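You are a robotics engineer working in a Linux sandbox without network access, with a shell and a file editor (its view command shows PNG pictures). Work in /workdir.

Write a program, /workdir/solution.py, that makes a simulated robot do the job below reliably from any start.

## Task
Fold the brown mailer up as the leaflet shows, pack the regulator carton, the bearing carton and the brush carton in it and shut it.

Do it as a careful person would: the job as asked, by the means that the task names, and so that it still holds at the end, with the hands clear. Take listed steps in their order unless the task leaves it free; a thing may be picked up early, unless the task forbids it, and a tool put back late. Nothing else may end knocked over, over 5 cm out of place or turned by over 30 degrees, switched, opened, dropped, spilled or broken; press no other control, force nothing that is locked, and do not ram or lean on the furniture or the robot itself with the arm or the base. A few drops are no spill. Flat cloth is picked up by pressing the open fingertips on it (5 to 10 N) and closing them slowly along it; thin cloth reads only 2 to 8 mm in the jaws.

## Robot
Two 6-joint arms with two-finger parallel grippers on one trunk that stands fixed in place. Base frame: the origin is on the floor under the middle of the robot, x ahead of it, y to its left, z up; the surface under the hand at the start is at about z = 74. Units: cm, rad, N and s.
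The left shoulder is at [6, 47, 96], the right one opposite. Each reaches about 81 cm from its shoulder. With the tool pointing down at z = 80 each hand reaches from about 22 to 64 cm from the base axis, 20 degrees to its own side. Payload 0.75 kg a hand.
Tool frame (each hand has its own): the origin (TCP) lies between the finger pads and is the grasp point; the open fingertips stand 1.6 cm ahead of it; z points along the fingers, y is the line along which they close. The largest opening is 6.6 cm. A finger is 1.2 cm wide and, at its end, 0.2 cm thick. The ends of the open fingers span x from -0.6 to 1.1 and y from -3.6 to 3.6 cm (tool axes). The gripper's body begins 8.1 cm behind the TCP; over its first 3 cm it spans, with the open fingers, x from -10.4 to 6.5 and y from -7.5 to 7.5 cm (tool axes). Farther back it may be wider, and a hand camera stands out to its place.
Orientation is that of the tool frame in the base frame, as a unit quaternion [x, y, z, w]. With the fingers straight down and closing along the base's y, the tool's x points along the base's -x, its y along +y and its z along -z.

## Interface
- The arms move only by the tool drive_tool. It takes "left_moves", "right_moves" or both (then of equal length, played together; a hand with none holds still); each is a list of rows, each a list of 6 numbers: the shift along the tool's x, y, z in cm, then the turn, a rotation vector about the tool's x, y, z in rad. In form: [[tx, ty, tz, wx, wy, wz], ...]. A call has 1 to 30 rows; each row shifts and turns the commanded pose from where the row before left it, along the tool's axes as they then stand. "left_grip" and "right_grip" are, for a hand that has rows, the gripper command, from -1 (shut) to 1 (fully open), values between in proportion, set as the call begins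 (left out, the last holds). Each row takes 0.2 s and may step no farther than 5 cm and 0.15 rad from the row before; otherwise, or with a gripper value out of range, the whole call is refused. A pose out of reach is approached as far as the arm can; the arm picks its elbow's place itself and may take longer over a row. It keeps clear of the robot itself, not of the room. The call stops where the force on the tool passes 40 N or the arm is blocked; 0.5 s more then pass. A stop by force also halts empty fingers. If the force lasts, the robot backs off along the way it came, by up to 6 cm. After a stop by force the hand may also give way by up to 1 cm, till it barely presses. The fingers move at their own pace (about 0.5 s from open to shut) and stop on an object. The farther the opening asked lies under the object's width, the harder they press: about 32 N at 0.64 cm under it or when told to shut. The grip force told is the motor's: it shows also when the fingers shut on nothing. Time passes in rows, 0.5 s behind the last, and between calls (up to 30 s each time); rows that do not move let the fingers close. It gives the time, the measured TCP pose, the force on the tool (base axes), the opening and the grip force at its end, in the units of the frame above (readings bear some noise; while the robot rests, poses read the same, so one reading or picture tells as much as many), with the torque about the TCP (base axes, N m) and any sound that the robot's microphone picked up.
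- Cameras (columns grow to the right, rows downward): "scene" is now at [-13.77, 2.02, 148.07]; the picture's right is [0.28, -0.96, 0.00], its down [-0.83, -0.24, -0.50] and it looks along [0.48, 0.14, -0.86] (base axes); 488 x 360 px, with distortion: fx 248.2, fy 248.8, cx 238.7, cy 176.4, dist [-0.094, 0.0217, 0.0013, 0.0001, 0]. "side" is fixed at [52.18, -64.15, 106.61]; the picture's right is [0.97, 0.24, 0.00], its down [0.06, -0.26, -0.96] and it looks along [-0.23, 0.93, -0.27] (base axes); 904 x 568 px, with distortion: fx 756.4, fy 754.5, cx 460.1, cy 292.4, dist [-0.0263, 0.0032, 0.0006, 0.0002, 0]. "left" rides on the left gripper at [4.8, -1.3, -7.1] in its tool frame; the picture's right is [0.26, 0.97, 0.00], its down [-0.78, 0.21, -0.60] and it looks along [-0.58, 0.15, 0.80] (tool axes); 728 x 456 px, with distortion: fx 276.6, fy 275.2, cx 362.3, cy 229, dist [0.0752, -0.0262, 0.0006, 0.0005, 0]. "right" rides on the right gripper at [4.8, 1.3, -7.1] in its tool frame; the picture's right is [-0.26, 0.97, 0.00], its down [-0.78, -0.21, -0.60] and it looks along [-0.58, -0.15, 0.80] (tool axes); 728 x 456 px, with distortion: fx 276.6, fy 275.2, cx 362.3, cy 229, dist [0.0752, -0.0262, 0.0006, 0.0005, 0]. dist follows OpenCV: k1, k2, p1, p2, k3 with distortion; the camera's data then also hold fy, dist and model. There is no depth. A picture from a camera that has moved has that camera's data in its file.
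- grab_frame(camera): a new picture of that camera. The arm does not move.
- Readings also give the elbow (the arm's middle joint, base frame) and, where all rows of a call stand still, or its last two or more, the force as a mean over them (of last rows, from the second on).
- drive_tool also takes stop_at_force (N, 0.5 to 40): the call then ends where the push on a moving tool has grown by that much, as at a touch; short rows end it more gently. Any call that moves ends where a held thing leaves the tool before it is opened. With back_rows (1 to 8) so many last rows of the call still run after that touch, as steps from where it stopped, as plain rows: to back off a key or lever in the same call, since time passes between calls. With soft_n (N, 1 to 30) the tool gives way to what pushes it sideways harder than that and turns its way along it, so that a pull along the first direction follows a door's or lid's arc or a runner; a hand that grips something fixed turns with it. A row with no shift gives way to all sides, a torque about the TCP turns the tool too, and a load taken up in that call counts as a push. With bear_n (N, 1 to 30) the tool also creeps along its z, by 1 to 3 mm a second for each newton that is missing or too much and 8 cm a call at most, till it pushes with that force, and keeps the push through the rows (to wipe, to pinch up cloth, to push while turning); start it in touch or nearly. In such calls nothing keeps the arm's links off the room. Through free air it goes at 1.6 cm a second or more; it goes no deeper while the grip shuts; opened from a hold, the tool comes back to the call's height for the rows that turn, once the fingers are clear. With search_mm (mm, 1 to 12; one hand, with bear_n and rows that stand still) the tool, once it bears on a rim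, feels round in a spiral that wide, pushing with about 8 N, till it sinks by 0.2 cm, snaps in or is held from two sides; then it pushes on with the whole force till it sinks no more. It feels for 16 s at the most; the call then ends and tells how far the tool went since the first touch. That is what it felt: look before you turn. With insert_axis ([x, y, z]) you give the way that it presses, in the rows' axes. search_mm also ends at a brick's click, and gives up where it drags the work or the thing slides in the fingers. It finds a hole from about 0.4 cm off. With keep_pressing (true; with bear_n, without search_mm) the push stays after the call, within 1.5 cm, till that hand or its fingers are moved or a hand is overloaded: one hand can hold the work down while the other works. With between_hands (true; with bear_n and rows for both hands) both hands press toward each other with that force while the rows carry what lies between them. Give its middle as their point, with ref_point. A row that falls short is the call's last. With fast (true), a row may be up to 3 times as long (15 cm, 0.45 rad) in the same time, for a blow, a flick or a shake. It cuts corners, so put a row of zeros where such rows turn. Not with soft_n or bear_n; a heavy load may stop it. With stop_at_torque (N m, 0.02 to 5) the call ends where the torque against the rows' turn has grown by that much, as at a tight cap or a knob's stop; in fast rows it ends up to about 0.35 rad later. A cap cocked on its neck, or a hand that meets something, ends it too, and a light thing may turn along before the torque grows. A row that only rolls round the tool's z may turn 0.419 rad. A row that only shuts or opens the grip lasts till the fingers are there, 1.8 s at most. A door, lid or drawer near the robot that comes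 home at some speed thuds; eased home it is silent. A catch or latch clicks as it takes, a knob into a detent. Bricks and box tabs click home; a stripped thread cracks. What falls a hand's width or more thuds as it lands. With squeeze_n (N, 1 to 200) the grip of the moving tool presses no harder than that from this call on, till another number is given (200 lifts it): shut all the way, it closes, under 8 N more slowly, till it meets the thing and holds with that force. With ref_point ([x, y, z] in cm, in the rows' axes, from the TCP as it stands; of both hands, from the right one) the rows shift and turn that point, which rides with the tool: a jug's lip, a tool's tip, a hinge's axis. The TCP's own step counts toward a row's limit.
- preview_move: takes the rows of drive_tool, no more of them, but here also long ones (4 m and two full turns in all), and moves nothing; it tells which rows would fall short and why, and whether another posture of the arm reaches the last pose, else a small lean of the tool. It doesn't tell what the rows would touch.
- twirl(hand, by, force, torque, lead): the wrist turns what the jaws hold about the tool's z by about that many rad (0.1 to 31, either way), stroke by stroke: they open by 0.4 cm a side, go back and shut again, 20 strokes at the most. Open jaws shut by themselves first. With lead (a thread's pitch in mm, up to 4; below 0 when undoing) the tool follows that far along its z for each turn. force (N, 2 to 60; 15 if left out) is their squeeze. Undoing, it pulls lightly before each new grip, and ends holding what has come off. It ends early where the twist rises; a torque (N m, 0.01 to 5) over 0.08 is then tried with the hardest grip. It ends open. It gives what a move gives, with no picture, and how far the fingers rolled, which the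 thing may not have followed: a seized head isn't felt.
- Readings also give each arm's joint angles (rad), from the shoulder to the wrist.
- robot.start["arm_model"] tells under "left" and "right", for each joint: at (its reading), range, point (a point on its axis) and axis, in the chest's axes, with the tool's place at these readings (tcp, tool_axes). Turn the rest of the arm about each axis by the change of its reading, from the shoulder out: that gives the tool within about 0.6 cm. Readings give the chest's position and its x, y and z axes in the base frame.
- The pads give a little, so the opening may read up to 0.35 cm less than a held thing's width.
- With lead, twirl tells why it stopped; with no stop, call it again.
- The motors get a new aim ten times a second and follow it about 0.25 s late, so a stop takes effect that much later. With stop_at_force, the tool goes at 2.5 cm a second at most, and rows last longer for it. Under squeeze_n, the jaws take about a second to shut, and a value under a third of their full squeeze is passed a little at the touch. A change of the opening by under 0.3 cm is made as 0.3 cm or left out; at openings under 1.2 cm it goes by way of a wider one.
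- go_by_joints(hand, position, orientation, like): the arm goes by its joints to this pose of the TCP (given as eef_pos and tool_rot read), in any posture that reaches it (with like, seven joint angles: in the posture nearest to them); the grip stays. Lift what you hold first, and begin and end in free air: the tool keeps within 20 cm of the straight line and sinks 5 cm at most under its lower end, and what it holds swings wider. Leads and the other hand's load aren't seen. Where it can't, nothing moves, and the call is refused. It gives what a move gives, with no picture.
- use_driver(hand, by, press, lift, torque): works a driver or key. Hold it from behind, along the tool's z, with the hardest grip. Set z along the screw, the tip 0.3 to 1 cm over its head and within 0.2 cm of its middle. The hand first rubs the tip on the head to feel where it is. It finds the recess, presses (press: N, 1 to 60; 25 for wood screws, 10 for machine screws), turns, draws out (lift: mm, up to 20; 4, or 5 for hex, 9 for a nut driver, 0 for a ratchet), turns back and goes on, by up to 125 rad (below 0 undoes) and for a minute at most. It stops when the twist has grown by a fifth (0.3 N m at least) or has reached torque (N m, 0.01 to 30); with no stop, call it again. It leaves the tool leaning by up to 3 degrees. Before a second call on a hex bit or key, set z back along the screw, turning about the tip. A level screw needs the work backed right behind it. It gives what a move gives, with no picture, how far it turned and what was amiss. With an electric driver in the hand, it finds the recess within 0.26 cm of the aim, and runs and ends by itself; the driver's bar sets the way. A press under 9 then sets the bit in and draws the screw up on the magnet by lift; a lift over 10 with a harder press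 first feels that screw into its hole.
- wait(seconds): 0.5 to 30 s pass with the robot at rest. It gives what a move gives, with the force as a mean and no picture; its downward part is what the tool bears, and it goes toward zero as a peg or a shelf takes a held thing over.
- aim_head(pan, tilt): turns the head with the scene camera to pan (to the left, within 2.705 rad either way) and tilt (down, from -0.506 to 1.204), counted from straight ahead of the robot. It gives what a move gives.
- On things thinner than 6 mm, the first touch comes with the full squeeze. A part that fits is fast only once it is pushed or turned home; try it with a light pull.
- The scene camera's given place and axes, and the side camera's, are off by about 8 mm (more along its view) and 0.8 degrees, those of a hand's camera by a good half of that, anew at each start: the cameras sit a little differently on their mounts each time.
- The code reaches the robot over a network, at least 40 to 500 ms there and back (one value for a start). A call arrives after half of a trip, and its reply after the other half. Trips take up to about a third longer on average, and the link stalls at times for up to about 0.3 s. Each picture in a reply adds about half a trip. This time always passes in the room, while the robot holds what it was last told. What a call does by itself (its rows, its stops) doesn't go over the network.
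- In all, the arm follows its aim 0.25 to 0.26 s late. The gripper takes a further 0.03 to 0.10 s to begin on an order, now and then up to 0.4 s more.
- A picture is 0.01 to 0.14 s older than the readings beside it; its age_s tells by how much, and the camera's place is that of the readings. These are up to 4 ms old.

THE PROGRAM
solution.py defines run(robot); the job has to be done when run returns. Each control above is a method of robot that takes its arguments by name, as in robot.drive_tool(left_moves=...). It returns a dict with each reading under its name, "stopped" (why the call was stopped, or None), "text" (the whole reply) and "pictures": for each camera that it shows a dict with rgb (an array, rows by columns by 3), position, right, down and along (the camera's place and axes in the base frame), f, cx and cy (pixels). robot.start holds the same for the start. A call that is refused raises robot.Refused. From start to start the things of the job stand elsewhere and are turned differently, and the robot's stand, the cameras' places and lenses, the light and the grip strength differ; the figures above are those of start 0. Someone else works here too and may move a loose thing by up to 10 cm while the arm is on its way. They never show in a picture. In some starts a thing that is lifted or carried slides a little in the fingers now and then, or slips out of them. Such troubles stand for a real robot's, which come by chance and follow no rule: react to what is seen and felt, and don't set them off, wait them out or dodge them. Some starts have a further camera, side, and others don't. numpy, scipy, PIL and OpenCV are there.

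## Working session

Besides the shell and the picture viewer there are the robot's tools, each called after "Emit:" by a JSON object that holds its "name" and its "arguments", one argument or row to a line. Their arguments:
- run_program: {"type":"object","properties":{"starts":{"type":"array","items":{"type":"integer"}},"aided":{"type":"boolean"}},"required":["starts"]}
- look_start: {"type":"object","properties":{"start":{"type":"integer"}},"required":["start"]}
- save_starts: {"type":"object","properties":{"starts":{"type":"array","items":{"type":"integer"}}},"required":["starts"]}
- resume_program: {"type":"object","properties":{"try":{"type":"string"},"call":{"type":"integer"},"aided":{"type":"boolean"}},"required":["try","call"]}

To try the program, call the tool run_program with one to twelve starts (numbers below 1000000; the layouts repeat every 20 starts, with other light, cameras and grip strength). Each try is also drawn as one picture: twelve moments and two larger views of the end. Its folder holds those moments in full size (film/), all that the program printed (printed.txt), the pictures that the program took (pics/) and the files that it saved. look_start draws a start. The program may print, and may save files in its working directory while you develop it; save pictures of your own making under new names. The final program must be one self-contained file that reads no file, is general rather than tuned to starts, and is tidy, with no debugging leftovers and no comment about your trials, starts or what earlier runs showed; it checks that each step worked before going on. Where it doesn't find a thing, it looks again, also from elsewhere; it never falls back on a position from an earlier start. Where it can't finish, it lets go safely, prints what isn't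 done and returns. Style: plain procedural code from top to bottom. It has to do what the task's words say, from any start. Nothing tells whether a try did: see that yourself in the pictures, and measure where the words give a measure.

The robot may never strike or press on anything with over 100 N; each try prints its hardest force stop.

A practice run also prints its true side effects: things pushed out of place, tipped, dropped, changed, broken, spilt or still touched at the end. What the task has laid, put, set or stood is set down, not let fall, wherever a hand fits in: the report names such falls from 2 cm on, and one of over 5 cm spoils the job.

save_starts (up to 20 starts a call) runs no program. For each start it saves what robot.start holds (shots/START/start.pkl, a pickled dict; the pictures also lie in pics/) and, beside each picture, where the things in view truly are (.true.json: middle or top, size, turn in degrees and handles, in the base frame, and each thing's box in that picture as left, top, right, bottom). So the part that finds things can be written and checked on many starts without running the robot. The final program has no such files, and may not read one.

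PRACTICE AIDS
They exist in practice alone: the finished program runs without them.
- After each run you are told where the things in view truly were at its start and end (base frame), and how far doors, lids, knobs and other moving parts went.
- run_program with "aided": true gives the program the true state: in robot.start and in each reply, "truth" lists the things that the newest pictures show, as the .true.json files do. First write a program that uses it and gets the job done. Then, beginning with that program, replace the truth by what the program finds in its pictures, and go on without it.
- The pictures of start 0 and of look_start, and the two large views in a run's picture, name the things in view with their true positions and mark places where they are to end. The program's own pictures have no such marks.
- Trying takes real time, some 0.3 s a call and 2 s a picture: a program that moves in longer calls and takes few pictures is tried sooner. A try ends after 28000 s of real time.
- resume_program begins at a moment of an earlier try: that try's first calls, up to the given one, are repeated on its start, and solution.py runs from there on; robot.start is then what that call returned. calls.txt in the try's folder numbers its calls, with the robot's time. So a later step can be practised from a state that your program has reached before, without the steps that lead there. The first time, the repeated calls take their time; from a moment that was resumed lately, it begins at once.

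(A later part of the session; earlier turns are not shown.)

```bash
cd /workdir && wc -l *.py && cat first.py
```

```text
   23 dev.py
  110 dry.py
  137 first.py
   25 geo.py
   67 job.py
   48 kin.py
    5 matplotlib_free.py
  129 mot.py
   39 mot0.py
  181 pack.py
   73 plan.py
   11 show.py
    3 solution.py
  222 steps.py
   11 tools_mont.py
    5 views.py
  162 vis.py
   56 vis0.py
 1307 total
from steps import *
from vis import *
from itertools import product
from scipy.spatial import cKDTree
SQUARE = rz(-np.pi / 2)
HANDY, NEAR, FOLDING = V(27, 10, -1.2), V(30, 18, -np.pi / 2), V(38.5, 7, -np.pi / 2)
class Stuck(ValueError): pass
def still(robot, h, grip=None, rows=2):
    move(robot, {h: [aim(h)] * rows}, {} if grip is None else {h: grip})
def visit(robot, h, t, grip=None):
    move(robot, {h: swing(h, t) + [t[:2]]}, {} if grip is None else {h: grip}, step=4.0, free=True)
def shoot(robot, name):
    keep(robot.grab_frame(camera=name)); return 'fake' in S or picture(name)
def sight(robot, name, loose={}, learn=False, skip=()):
    pic = shoot(robot, name)
    if 'fake' in S: return {}
    S.pop('seen', None); got = locate(name, pic, loose, learn, skip); log_view(name, pic, got)
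    if got: S['ang'].update({k: got[k] for k in loose if k in got})
    return got
def log_view(name, pic, got):
    T = S['T'].get(''); n = S['views'] = S.get('views', 0) + 1
    pickle.dump((name, pic, dict(S['ang']), S['box'], S['fix'], S['T']), open(f'view_{n:03d}.pkl', 'wb'))
    cv2.imwrite(f'view_{n:03d}.jpg', overlay(pic, f"{n} {name} call {S['calls']}") if 'seen' in S else pic['rgb'][:, :, ::-1])
    note('  view', n, name, got and ' '.join(f'{k}={v:.1f}' for k, v in got.items()), S['box'] * (1, 1, 57.3), 'err', (S['box'] * (1, 1, 57.3) - V(*T['centre'][:2], T['yaw'])) if T else '')
def aside(h): return V(30, 33 * SIDE[h], 96), SQUARE @ tool(h, 0, 5, 100)
def survey(robot):
    begin_vision(); S['box'] = V(32, 8, -np.pi / 2)
    for h in sorted(SIDE, key=lambda h: tip(h)[0][1] * SIDE[h], reverse=True): visit(robot, h, aside(h), 1)
    if 'fake' in S: T = S['T']['']; S['box'] = V(*T['centre'][:2], np.radians(T['yaw']))
    else: score, S['box'] = find_blank('scene', shoot(robot, 'scene')); note('blank', score)
    sight(robot, 'scene', learn=True); S['bench'] = S['pics'].get('scene'); S['heights'] = np.zeros(GRID.shape[:2])
    middle = at(V(0, 5, 0), np.eye(3))[0]
    for h in SIDE:
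        centre = V(np.clip(middle[0], 33, 38), np.clip(middle[1] * SIDE[h], -8, 22) * SIDE[h], TABLE)
        for u, v, far, yaw, tilt, roll in ((8, 0, 21, 0, 5, 0), (2, 6, 22, 15, 42, 25), (2, -3, 24, -5, 57, 80), (13, 0, 18, 0, 12, 90), (9, -2, 15, -10, 8, 150)):
            R = SQUARE @ tool(h, yaw, tilt, roll); t = centre + SQUARE @ V(sign(h) * u, v, 0) - far * R[:, 2], R
            if reaches(h, t): visit(robot, h, t); sight(robot, h, learn=True)
            else: print('skip', h, u, v)
        visit(robot, h, aside(h))
    S['heights'] = relief(S['bench']) if 'fake' not in S else np.load(f"tmp/relief{int(S['fake'].n in (9, 10, 13, 15))}.npy")
    note('fix', np.degrees(S['off']['left']), np.degrees(S['off']['right']), S['fix'][9:12], S['fix'][21:24], np.sqrt(np.diag(S['cov']))[:3])
def reaches(h, t, spare=1.5):
    q = ik(h, t[0] - 1.6 * t[1][:, 2], t[1])
    return q is not None and (q > Q_LOW + 0.1).all() and (q < Q_HIGH - 0.08).all() and q[4] > 0.28 and np.linalg.norm(fk(h, q, True)[1] - shoulder(h)) < 60.6 - spare
HULL = np.array([(x, y * k, z) for k in (-1, 1) for x, y, z in ((3.5, 7.5, -9.6), (-3.5, 7.5, -9.6), (3.5, 7.5, -12), (-3.5, 7.5, -12), (6.5, 2.8, -9.6), (6.5, 2.8, -11.6), (-8, 2.7, -10.9), (-12, 2.7, -10.9), (-12, 2.7, -15.6), (3, 4, -5.3), (-2.6, 4, -5.3))])
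def height_at(P, heights):
    return sample(heights, (P[..., 1::-1] - GRID[0, 0, 1::-1]) * 2)
def room(t):
    P = HULL @ t[1].T + t[0]
    return min((P[:, 2] - TABLE - height_at(P, S['heights'])).min(), np.hypot(np.maximum(P[:, 0] - 17.7, 0), np.maximum(P[:, 2] - 83.3, 0)).min() - 0.9)
BALLS = np.array([(0, y, -2.5, 2) for y in (-3.3, 3.3)] + [(0, y, -6.5, 3) for y in (-3.1, 3.1)] + [(0, y, -11, 3.6) for y in (-4.5, 0, 4.5)] + [(4.1, 0, -10.6, 2.6), (-6, 0, -13, 3.3), (-9.3, 0, -13.3, 3.6), (0, 0, -16, 3.6), (0, 0, -21.6, 3.6)])
def mailer_points(box=None, ang=None):
    box, ang = (S['box'], S['ang']) if box is None else (box, ang)
    P = np.vstack([(P * k + P.mean(0) * (1 - k)) @ R.T + t for name, (P, _, _) in RIMS.items() for R, t in [placed(name, box, ang)] for k in (1, 0.5)])
    return cKDTree(np.vstack([P[P[:, 2] > TABLE + 1], [0, 0, 0]]))
def gap(h, t, mailer, load=0):
    q = ik(h, t[0] - 1.6 * t[1][:, 2], t[1])
    if q is None: return -9
    elbow, wrist, _, _ = fk(h, q, True)
    centres = np.vstack([BALLS[:, :3] @ t[1].T + t[0], np.linspace(wrist, elbow, 9)[1:], t[0] + UP * load / 2])
    return (mailer.query(centres)[0] - np.r_[BALLS[:, 3], [3.4] * 8, load]).min()
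def steady(robot, h, spots, ang={}):
    B = rz(S['box'][2]); mailer = mailer_points(S['box'], ang)
    for (u, v), tilt, aside_, roll in sorted(product(spots, (15, 25, 32, 38, 44), (0, 20, -20, 40, -40), (90, 60, 120, 30, 0)), key=lambda w: 12 * spots.index(w[0]) + w[1] + abs(w[2]) / 4):
        p = at(V(u, v, 0.3), B)[0]; d = turn(UP, aside_) @ unit((p - shoulder(h)) * (1, 1, 0)); R = B.T @ pointing(UP * cs(tilt)[0] - d * cs(tilt)[1], d) @ rz(np.radians(roll - 90 * bool(ang)))
        t = at(V(u, v, 0.3), R)
        if reaches(h, t, 2.5) and height_at(p + V((-2, 0, 0), (2, 0, 0), (0, 2, 0), (0, -2, 0)), S['heights']).max() < 1 and room(t) > 0.8 and gap(h, t, mailer) > -0.3:
            note('steady', tilt, u, v, aside_, roll); goto(robot, h, at(V(u, v, 9), R), -1); hold(robot, h, u, v, R, 28); return
    raise Stuck('no place to hold the mailer down')
def by_tuck(a, u, lean=0, length=17.86, r=3.1):
    return BACK + V(u, *cs(a)) * (1, length, length) + r * V(0, *cs(90 + lean)), turn(U_, lean) @ leaning(V_, 0, U_)
def haul(robot, h, held, stops, up=0.3):
    path = []
    for goal in stops:
        start = S['box'].copy()
        for k in np.linspace(0, 1, 2 + int(abs(goal - start)[2] / 0.15))[1:]:
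            S['box'] = start + (goal - start) * k; path.append(at(held[0] + up * UP, held[1]))
    move(robot, {h: path + [at(*held)] * 3}, step=1.2); rep('carried')
def lift_by_tuck(robot):
    h, g = 'left', 'right'; S['moving'] = LIDS; u = 4.3
    steady(robot, g, [(14, -3), (14, 3), (6, -3), (6, 3), (0, -3), (3, -10), (-2, -10)]); edge = V(-2, 29.72, 0); R = by_tuck(0, u)[1]
    for attempt in range(3):
        visit(robot, h, at(edge + V(0, -3, 9), leaning(V_, 5, U_)), 1); unsure(0.3, 0.02); sight(robot, h, learn=True, skip=('tuck',) * attempt)
        if not rock(robot, h, edge, V_, U_) and 'fake' not in S: continue
        move(robot, {h: [at(V(u, v, z), R) for v, z in ((27.3, 5.0), (27.3, 1.1), (25.6, 1.5))]}, {h: 1}, step=1.5, free=True); rep('low')
        move(robot, {h: [at(*by_tuck(0, u, r=2.5))]}, step=1); still(robot, h, -1, 5); rep(f'pinch {width(h)}')
        if 'fake' in S or width(h) > 0.05: break
        move(robot, {h: [tip(h)] * 3 + [lifted(tip(h), 5)]}, {h: 1}, free=True)
    else: raise ValueError('no tuck')
    let_go(robot, g, 6); visit(robot, g, aside(g)); mark('k0')
def carry_by_tuck(robot):
    h, g = 'left', 'right'; u = 4.3
    x, y, yaw = S['box']
    move(robot, {h: [at(*by_tuck(15, u, 5))]}, step=1); rep('ramp')
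    haul(robot, h, by_tuck(15, u, 5), [V(*NEAR[:2], yaw), NEAR], 0)
    S['ang'].update(back=8, lid=6, tuck=80); unsure(1.5, 0.1); sight(robot, 'scene', dict(back=4, lid=6), skip=('tuck',))
    R = tool(g, 0, 42); visit(robot, g, at(V(19, 0, 9), R), 1); sight(robot, g, dict(back=4, lid=6), skip=('tuck',))
    hold(robot, g, 13.5, 1.5, R); rep('held')
    u = local(tip(h)[0])[0]; lean = 5
    for a, tilt, pull in zip((26, 37, 48, 59, 70, 81, 92, 103, 114, 125, 105, 85, 70, 58), (0,) * 8 + (9, 20, 8, 10, 18, 25), (4,) * 10 + (3, 2, 2, 0)):
        length = np.hypot(*(local(tip(h)[0]) - by_tuck(0, 0, lean, 0)[0])[1:]); lean = tilt
        move(robot, {h: [at(*by_tuck(a, u, lean, length), pull * V(0, *cs(a)))]}, step=1.5); S['ang'].update(back=a, tuck=90 - a + lean)
        if a in (103, 125, 58): rep(f'{a} {length:.1f}'); snap(f'k{a}')
    let_go(robot, g, 8); visit(robot, g, (V(*FOLDING[:2], 91) + V(-2, -21, 0), SQUARE @ tool(g, 0, 28, 90)), 1); rep('let go')
    haul(robot, h, by_tuck(58, u, 32, length), [FOLDING], 0.3)
    move(robot, {h: [aim(h)] * 3 + [at(*by_tuck(58, u, 20, length, 9))]}, {h: 1}, free=True); rep('free'); S['moving'] = (); S['ang'].update(back=55, lid=2, tuck=35)
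    goto(robot, h, at(V(-12, 2, 24), tool(h, 0, 24, 45))); unsure(1.5, 0.1); sight(robot, 'scene', dict(back=8, lid=5, tuck=20))
def tuck_in_reach():
    return all(reaches('left', at(p, leaning(V_, 0, U_)), 2) for p in (V(-2, 27, 0), V(4.3, 27.3, 1)))
def shove(robot):
    h = 'right'; hinge = V(16.4, -1.2, 0.15); grip = lambda a, r: swung((hinge + r * U_, leaning(U_, 90, V_)), hinge, -V_, a)
    for attempt in range(4):
        lift_edge(robot, h, 'innerR', V(23.18, -1.2, 0), U_, V_, -12); S['moving'] = ('innerR',)
        goto(robot, h, at(*grip(50, 11)), 1); move(robot, {h: [at(*grip(42, 8.5))]}, free=True); move(robot, {h: [at(*grip(42, 4.9))]}, step=1.2); rep('in')
        still(robot, h, -1, 5); rep(f'pinch {width(h)}')
        if 'fake' in S or width(h) > 0.05: haul(robot, h, grip(42, 4.9), [HANDY], 0.3)
        move(robot, {h: [at(*grip(42, 4.9))] * 3 + [at(*grip(45, 11))]}, {h: 1}, free=True); S['moving'] = ()
        unsure(2, 0.15); sight(robot, 'scene', dict(innerR=8))
        if tuck_in_reach(): return
    raise Stuck('the mailer does not come within reach')
def glance(robot, h, loose={}, pose=None):
    visit(robot, h, pose or at(V(sign(h) * 21, -2.5, 15), tool(h, 0, 28, 90)), 1); unsure(0.6, 0.04)
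    got = sight(robot, h, loose, True); S.setdefault('boxes', {})[h] = S['box']; return got
def lift_edge(robot, h, panel, edge, out, mount, aside=0):
    S['moving'] = (panel, 'frontearL', 'frontearR')
    for attempt in range(4):
        got = glance(robot, h, {'back': 6, 'lid': 4, 'tuck': 10, panel: 12}, at(V(sign(h) * 20, -4, 15), tool(h, 0, 24, 90)))
        if S['ang'].get(panel, 0) > 9: break
        goto(robot, h, at(edge - 3 * out + 7 * UP, leaning(out, 0, mount, aside)), 1); S['ang'][panel] = 13 if rock(robot, h, edge, out, mount, 48, aside) or 'fake' in S else 5
    else: raise Stuck(f'the {panel} panel does not come up')
    S['moving'] = ()
def lift_edges(robot):
    lift_edge(robot, 'right', 'innerR', V(23.18, -1.2, 0), U_, V_, -12)
    lift_edge(robot, 'left', 'innerL', V(-23.18, -1.2, 0), -U_, V_)
    lift_edge(robot, 'left', 'front', V(-3, -12.55, 0), -V_, -U_)
def hold_base(robot, g):
    glance(robot, g, dict(back=6, front=6)); R = tool(g, 10, 38); goto(robot, g, at(V(16, 0, 8), R)); hold(robot, g, 14.8, 0, R)
```

```bash
cd /workdir && cat job.py && cat mot.py
```

```text
from pack import *
EARS = dict(backearL=10, backearR=10, frontearL=10, frontearR=10)
def stage_a(robot):
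    survey(robot); mark('v')
def stage_b(robot):
    clear_bench(robot); mark('c')
def stage_C(robot):
    if not tuck_in_reach(): shove(robot)
    mark('sh')
def stage_c(robot):
    lift_by_tuck(robot)
def stage_d(robot):
    carry_by_tuck(robot); mark('g0')
def stage_D(robot):
    lift_edges(robot); mark('g')
def stage_e(robot):
    hold_base(robot, 'right'); glance(robot, 'left', dict(back=6, lid=5, tuck=10)); overfold_back(robot); S['ang'].update(backearL=-26, backearR=-26, back=89); mark('d')
def stage_f(robot):
    glance(robot, 'left', dict(back=8, front=8, backearL=10)); fold_front(robot); S['ang'].update(frontearL=-6, frontearR=-6, front=82); mark('f')
def stage_g(robot):
    glance(robot, 'left', dict(back=6, front=6, backearL=10, frontearL=8))
    push_ear(robot, 'left', 1); push_ear(robot, 'left', -1); S['ang'].update(back=78, front=68); mark('e2')
def stage_h(robot):
    glance(robot, 'left', dict(back=10, front=10, backearL=10, frontearL=10)); hold_front(robot, 'left'); let_go(robot, 'right', 8); S['ang'].update(front=88)
    glance(robot, 'right', dict(back=10, backearR=10, frontearR=10))
    push_ear(robot, 'right', 1); push_ear(robot, 'right', -1); S['ang'].update(back=66); mark('e4')
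def stage_i(robot):
    glance(robot, 'right', dict(back=12, backearR=10, frontearR=10))
    raise_side(robot, 'right'); right_back(robot, 'right'); mark('rb')
def stage_j(robot):
    roll_side(robot, 'right'); seat(robot, 'right'); S['ang'].update(back=90, front=90, backearR=90, frontearR=90); mark('s2')
def stage_k(robot):
    glance(robot, 'right'); hold_front(robot, 'right'); leave_front(robot, 'left'); glance(robot, 'left', dict(backearL=10, frontearL=10))
    raise_side(robot, 'left'); mark('s3')
def stage_l(robot):
    roll_side(robot, 'left'); seat(robot, 'left'); S['ang'].update(TRAY); glance(robot, 'left'); mark('box')
def stage_m(robot):
    h = 'right'; visit(robot, 'left', aside('left')); p, R = tip(h); move(robot, {h: [(p, R)]})
    haul(robot, h, (local(p), rz(S['box'][2]).T @ R), [PACKING], 0.25); leave_front(robot, h)
    unsure(1.5, 0.1)
    for h in ('right', 'left'): glance(robot, h, dict(lid=5))
    mark('m')
def stage_n(robot):
    for kind in CARTONS: pack(robot, kind)
    mark('n')
def stage_o(robot):
    for h in ('right', 'left'): map_cartons(); travel(robot, h, at(V(sign(h) * 21, -2.5, 15), tool(h, 0, 28, 90)), 1); glance(robot, h, dict(lid=5, tuck=10))
    take_tuck(robot, 'left', S['ang']['tuck']); crease_tuck(robot, 'left'); mark('t')
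def stage_p(robot):
    beside(robot, 'right'); fold_wing(robot, 'right', (1.0,)); take_tuck(robot, 'right', 45); leave_tuck(robot, 'left', 45); feel(robot, 'right', -6 * UP)
    fold_wing(robot, 'left', (1.0,)); mark('w2')
def stage_q(robot):
    dip_lid(robot, 'right'); leave_tuck(robot, 'right', 48, 30); S['ang'].update(lid=33, tuck=50); goto(robot, 'right', at(V(24, 2, 21), tool('right', 0, 40, 0))); hold_rim(robot, 'left'); mark('bs')
def stage_r(robot):
    shut(robot, 'right'); let_go(robot, 'left', 5); S['ang'].update(lid=90, tuck=90)
    for h in SIDE: visit(robot, h, at(V(sign(h) * 21, -2.5, 17), tool(h, 0, 28, 90)), 1)
    rep('end'); mark('z')
ORDER = dict(zip('start v c sh k0 g0 g d f e2 e4 rb s2 s3 box m n t w2 bs z'.split(), [globals()['stage_' + c] for c in 'abCcdDefghijklmnopqr'] + [None]))
def go(robot, until='z'):
    if robot.start['time'] < 1: begin(robot); now = 'start'
    else: now = resume(robot)
    keys = list(ORDER)
    try:
        for k in keys[keys.index(now):keys.index(until)]: ORDER[k](robot)
    except Exception as e:
        if 'fake' in S: raise
        import traceback; note('FAILED', [(f.name, f.lineno) for f in traceback.extract_tb(e.__traceback__)][1:], repr(e)[:200])
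import numpy as np, pickle, re
from kin import *
S = {}
STIFF = np.array([80., 280., 300., 40., 130., 20.])
SLACK = np.array([0.002, 0.010, 0.009, 0.005, 0.006, 0.004])
TABLE = 74.0
UP = np.array([0, 0, 1.])
OTHER = {'left': 'right', 'right': 'left'}
def V(*a): return np.array(a, float)
def unit(v):
    v = np.asarray(v, float); return v / np.linalg.norm(v)
def cs(a): return np.cos(np.radians(a)), np.sin(np.radians(a))
def turn(axis, a): return Rot.from_rotvec(np.radians(a) * unit(axis)).as_matrix()
def note(*a):
    if 'fake' in S and not S.get('talk'): return
    print(*[np.round(x, 2) if isinstance(x, (np.ndarray, float)) else x for x in a], file=S['file'], flush=True)
def keep(r):
    S['calls'] += 1
    if 'left_eef_pos' in r: S['r'] = {k: v for k, v in r.items() if k != 'pictures'}
    S.setdefault('pics', {}).update(r.get('pictures', {}))
    if 'truth' in r: S['T'].update({t['name'].replace('brown mailer', '').strip(): t for t in r['truth']})
    return r
def mark(name):
    S["stage"] = "after " + name
    if 'fake' in S: return
    note('MARK', name, S['calls'], 't', S['r']['time'])
    pickle.dump({k: v for k, v in S.items() if k not in ('file', 'seen', 'pics')}, open(f'mark_{name}.pkl', 'wb'))
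def restore(path):
    S.update(pickle.load(open(path, 'rb'))); S['file'] = open('log.txt', 'w')
def snap(tag):
    if 'fake' in S: S['fake'].check(tag)
    if 'fake' in S and tag in S['fake'].want: S['fake'].snap(tag)
def begin(robot):
    S.update(calls=-1, file=open('log.txt', 'w') if 'fake' not in S else None, T={}, ang={}, touching={}, moving=(), verbose=0); keep(robot.start)
    S['cmd'] = {h: pose(robot.start, h) for h in SIDE}
    S['off'] = {h: np.zeros(6) for h in SIDE}
    S['lead'] = {h: np.zeros(6) for h in SIDE}
    S['aim'] = {h: q_now(h) for h in SIDE}
    S['push'] = {h: np.zeros(3) for h in SIDE}
def q_now(h):
    q = joints(S['r'], h); p = fk(h, q)[0]
    return q + np.linalg.pinv(jac(h, q, p)[:3], 0.05) @ (S['r'][h + '_eef_pos'] - p) + S['off'][h]
def tip_of(h, q):
    p, R = fk(h, q); return p + 1.6 * R[:, 2], R
def tip(h): return tip_of(h, q_now(h))
def aim(h): return (*tip_of(h, S['aim'][h]), S['push'][h])
def between(a, b, t):
    w = Rot.from_matrix(a[1].T @ b[1]).as_rotvec()
    fa, fb = [x[2] if len(x) > 2 else np.zeros(3) for x in (a, b)]
    return a[0] + (b[0] - a[0]) * t, a[1] @ Rot.from_rotvec(w * t).as_matrix(), fa + (fb - fa) * t
def steps(a, b, step, turn=0.105):
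    fa, fb = [x[2] if len(x) > 2 else np.zeros(3) for x in (a, b)]
    return int(max(1, np.ceil(np.linalg.norm(b[0]-a[0]) / step + np.linalg.norm((fb - fa) * (1, 1, 0.5)) / 7), np.ceil(Rot.from_matrix(a[1].T @ b[1]).magnitude() / turn)))
def solve(h, t, near=None):
    q = ik(h, t[0] - 1.6 * t[1][:, 2], t[1], near)
    if q is None or (q - S['off'][h] < Q_LOW).any() or (q - S['off'][h] > Q_HIGH).any(): raise ValueError(f'{h} cannot reach {t[0].round(1)} {t[1][:,2].round(2)} {q}')
    return q
def move(robot, paths, grips={}, step=3.0, free=False, **opt):
    dense = {h: [aim(h)] for h in paths}
    for k in range(max(len(v) for v in paths.values())):
        ends = {h: (dense[h][-1], v[min(k, len(v)-1)]) for h, v in paths.items()}
        n = max(steps(a, b, step) for a, b in ends.values())
        for h, (a, b) in ends.items():
            dense[h] += [between(a, b, (i+1)/n) for i in range(n)]
    plan = {}
    for h, v in dense.items():
        q, lead = S['aim'][h], S['lead'][h]; plan[h] = [(q, lead, S['cmd'][h], None)]
        for t in v[1:]:
            q2 = solve(h, t, q); lead = np.clip(lead + 4 * (q2 - q), -SLACK, SLACK); q = q2
            plan[h].append((q, lead, fk(h, q + lead - S['off'][h] + jac(h, q, t[0])[:3].T @ t[2] / 100 / STIFF), t[2]))
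    for i0 in range(0, len(v) - 1, 30):
        args = dict(opt); S['rows'] = {}
        for h, v in plan.items():
            seg = [s[2] for s in v[i0:i0+31]]; S['rows'][h] = [s[0] for s in v[i0+1:i0+31]]
            args[h+'_moves'] = [[round(float(x), 5) for x in (*(a[1].T @ (b[0]-a[0])), *Rot.from_matrix(a[1].T @ b[1]).as_rotvec())] for a, b in zip(seg, seg[1:])]
            S['aim'][h], S['lead'][h], S['cmd'][h], S['push'][h] = v[i0 + len(seg) - 1]
            if h in grips: args[h+'_grip'] = grips[h]
        r = keep(robot.drive_tool(**args))
        extra = [l for l in r['text'].split('\n') if not re.match(r'stops so far|left_|right_|chest|head|time|(left|right) joints', l)]
        for h in (paths if S['verbose'] or extra else []): note(S['calls'], h[0], 'aim', local(aim(h)[0]), 'err', (tip(h)[0] - aim(h)[0]) @ rz(S['box'][2]), 'F', (r[h+'_contact_force'] @ rz(S['box'][2])).round(0), 'w', r[h+'_grip_width'], *[e[:110] for e in extra])
        if r['stopped'] or 'short by' in r['text']:
            for h in SIDE:
                if h in paths or S['push'][h].any(): S['aim'][h], S['cmd'][h], S['lead'][h], S['push'][h] = q_now(h), pose(r, h), np.zeros(6), np.zeros(3)
            for h in paths:
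                row = re.search(r'in row (\d+)', r['text'])
                if row and "row's line" in r['text']:
                    a, b = [s[2] for s in plan[h][i0 + int(row[1]) - 1:][:2]]
                    d = b[0] - a[0]
                    S['cmd'][h] = (a[0] + d * (d @ (pose(r, h)[0] - a[0])) / (d @ d + 1e-9), b[1])
            return False
    if free:
        for h in paths:
            S['cmd'][h] = between(S['cmd'][h], fk(h, q_now(h) - S['off'][h] + S['lead'][h]), 0.7)[:2]
    return True
def look(robot, c):
    return keep(robot.grab_frame(camera=c))['pictures'][c]
def local(p): return (p - V(*S['box'][:2], TABLE)) @ rz(S['box'][2])
def at(p, R, f=(0, 0, 0)):
    B = rz(S['box'][2]); return V(*S['box'][:2], TABLE) + B @ p, B @ R, B @ f
def sign(h): return -SIDE[h]
def tool(h, yaw, tilt, roll=0):
    s = sign(h); (c, n), (ct, st) = cs(yaw), cs(tilt)
    z, x = -V(s * c * st, n * st, ct), V(s * n, -c, 0)
    return np.column_stack([x, np.cross(z, x), z]) @ rz(np.radians(-s * roll))
def swing(h, t):
    a, b = S['aim'][h], solve(h, t)
    return [tip_of(h, a + (b - a) * k) for k in np.linspace(0, 1, 2 + int(np.abs(b - a).max() / 0.11))[1:]]
def lifted(t, d, back=0): return t[0] + UP * d - t[1][:, 2] * back, t[1]
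def feel(robot, h, force, shift=(0, 0, 0)):
    p, R = tip(h); S['aim'][h] = q_now(h); S['lead'][h] = np.zeros(6)
    return move(robot, {h: [(p + shift, R, np.asarray(force, float))]})
def rep(tag, *names):
    if 'fake' in S or '' not in S['T']: return note('   ', S['calls'], tag) if 'fake' not in S else None
    T = S['T']; m = T['']
    short = lambda n: ''.join(w[0] for w in n.split())
    note('   ', S['calls'], tag, m['centre'], m['yaw'], m['tilt'], ' '.join(f"{short(n)}={t['now']}" for n, t in T.items() if 'now' in t and abs(t['now']) > 0.25 and (not names or any(k in n for k in names))))
def true_box():
    if 'fake' in S: return
    T = S['T']; ax = T['right outer wall']['axis']; a, b = V(*T['right outer wall']['pivot']), V(*T['left outer wall']['pivot'])
    yaw = np.arctan2(*(a - b)[1::-1]); S['box'] = V(*T['']['centre'][:2], np.radians(T['']['yaw']) if abs(np.degrees(yaw) - T['']['yaw']) > 0.7 else yaw)
def resume(robot):
    if 'fake' in S: return
    import glob
    key = lambda r: np.r_[r['left_eef_pos'], r['right_eef_pos']]
    for f in sorted(glob.glob('/workdir/runs/*/mark_*.pkl'), reverse=True):
        s = pickle.load(open(f, 'rb'))
        if abs(s['r']['time'] - robot.start['time']) < 3 and abs(key(s['r']) - key(robot.start)).max() < 0.06:
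            restore(f); note('resumed', f); return f.split('mark_')[1][:-4]
    raise ValueError('no mark')
```

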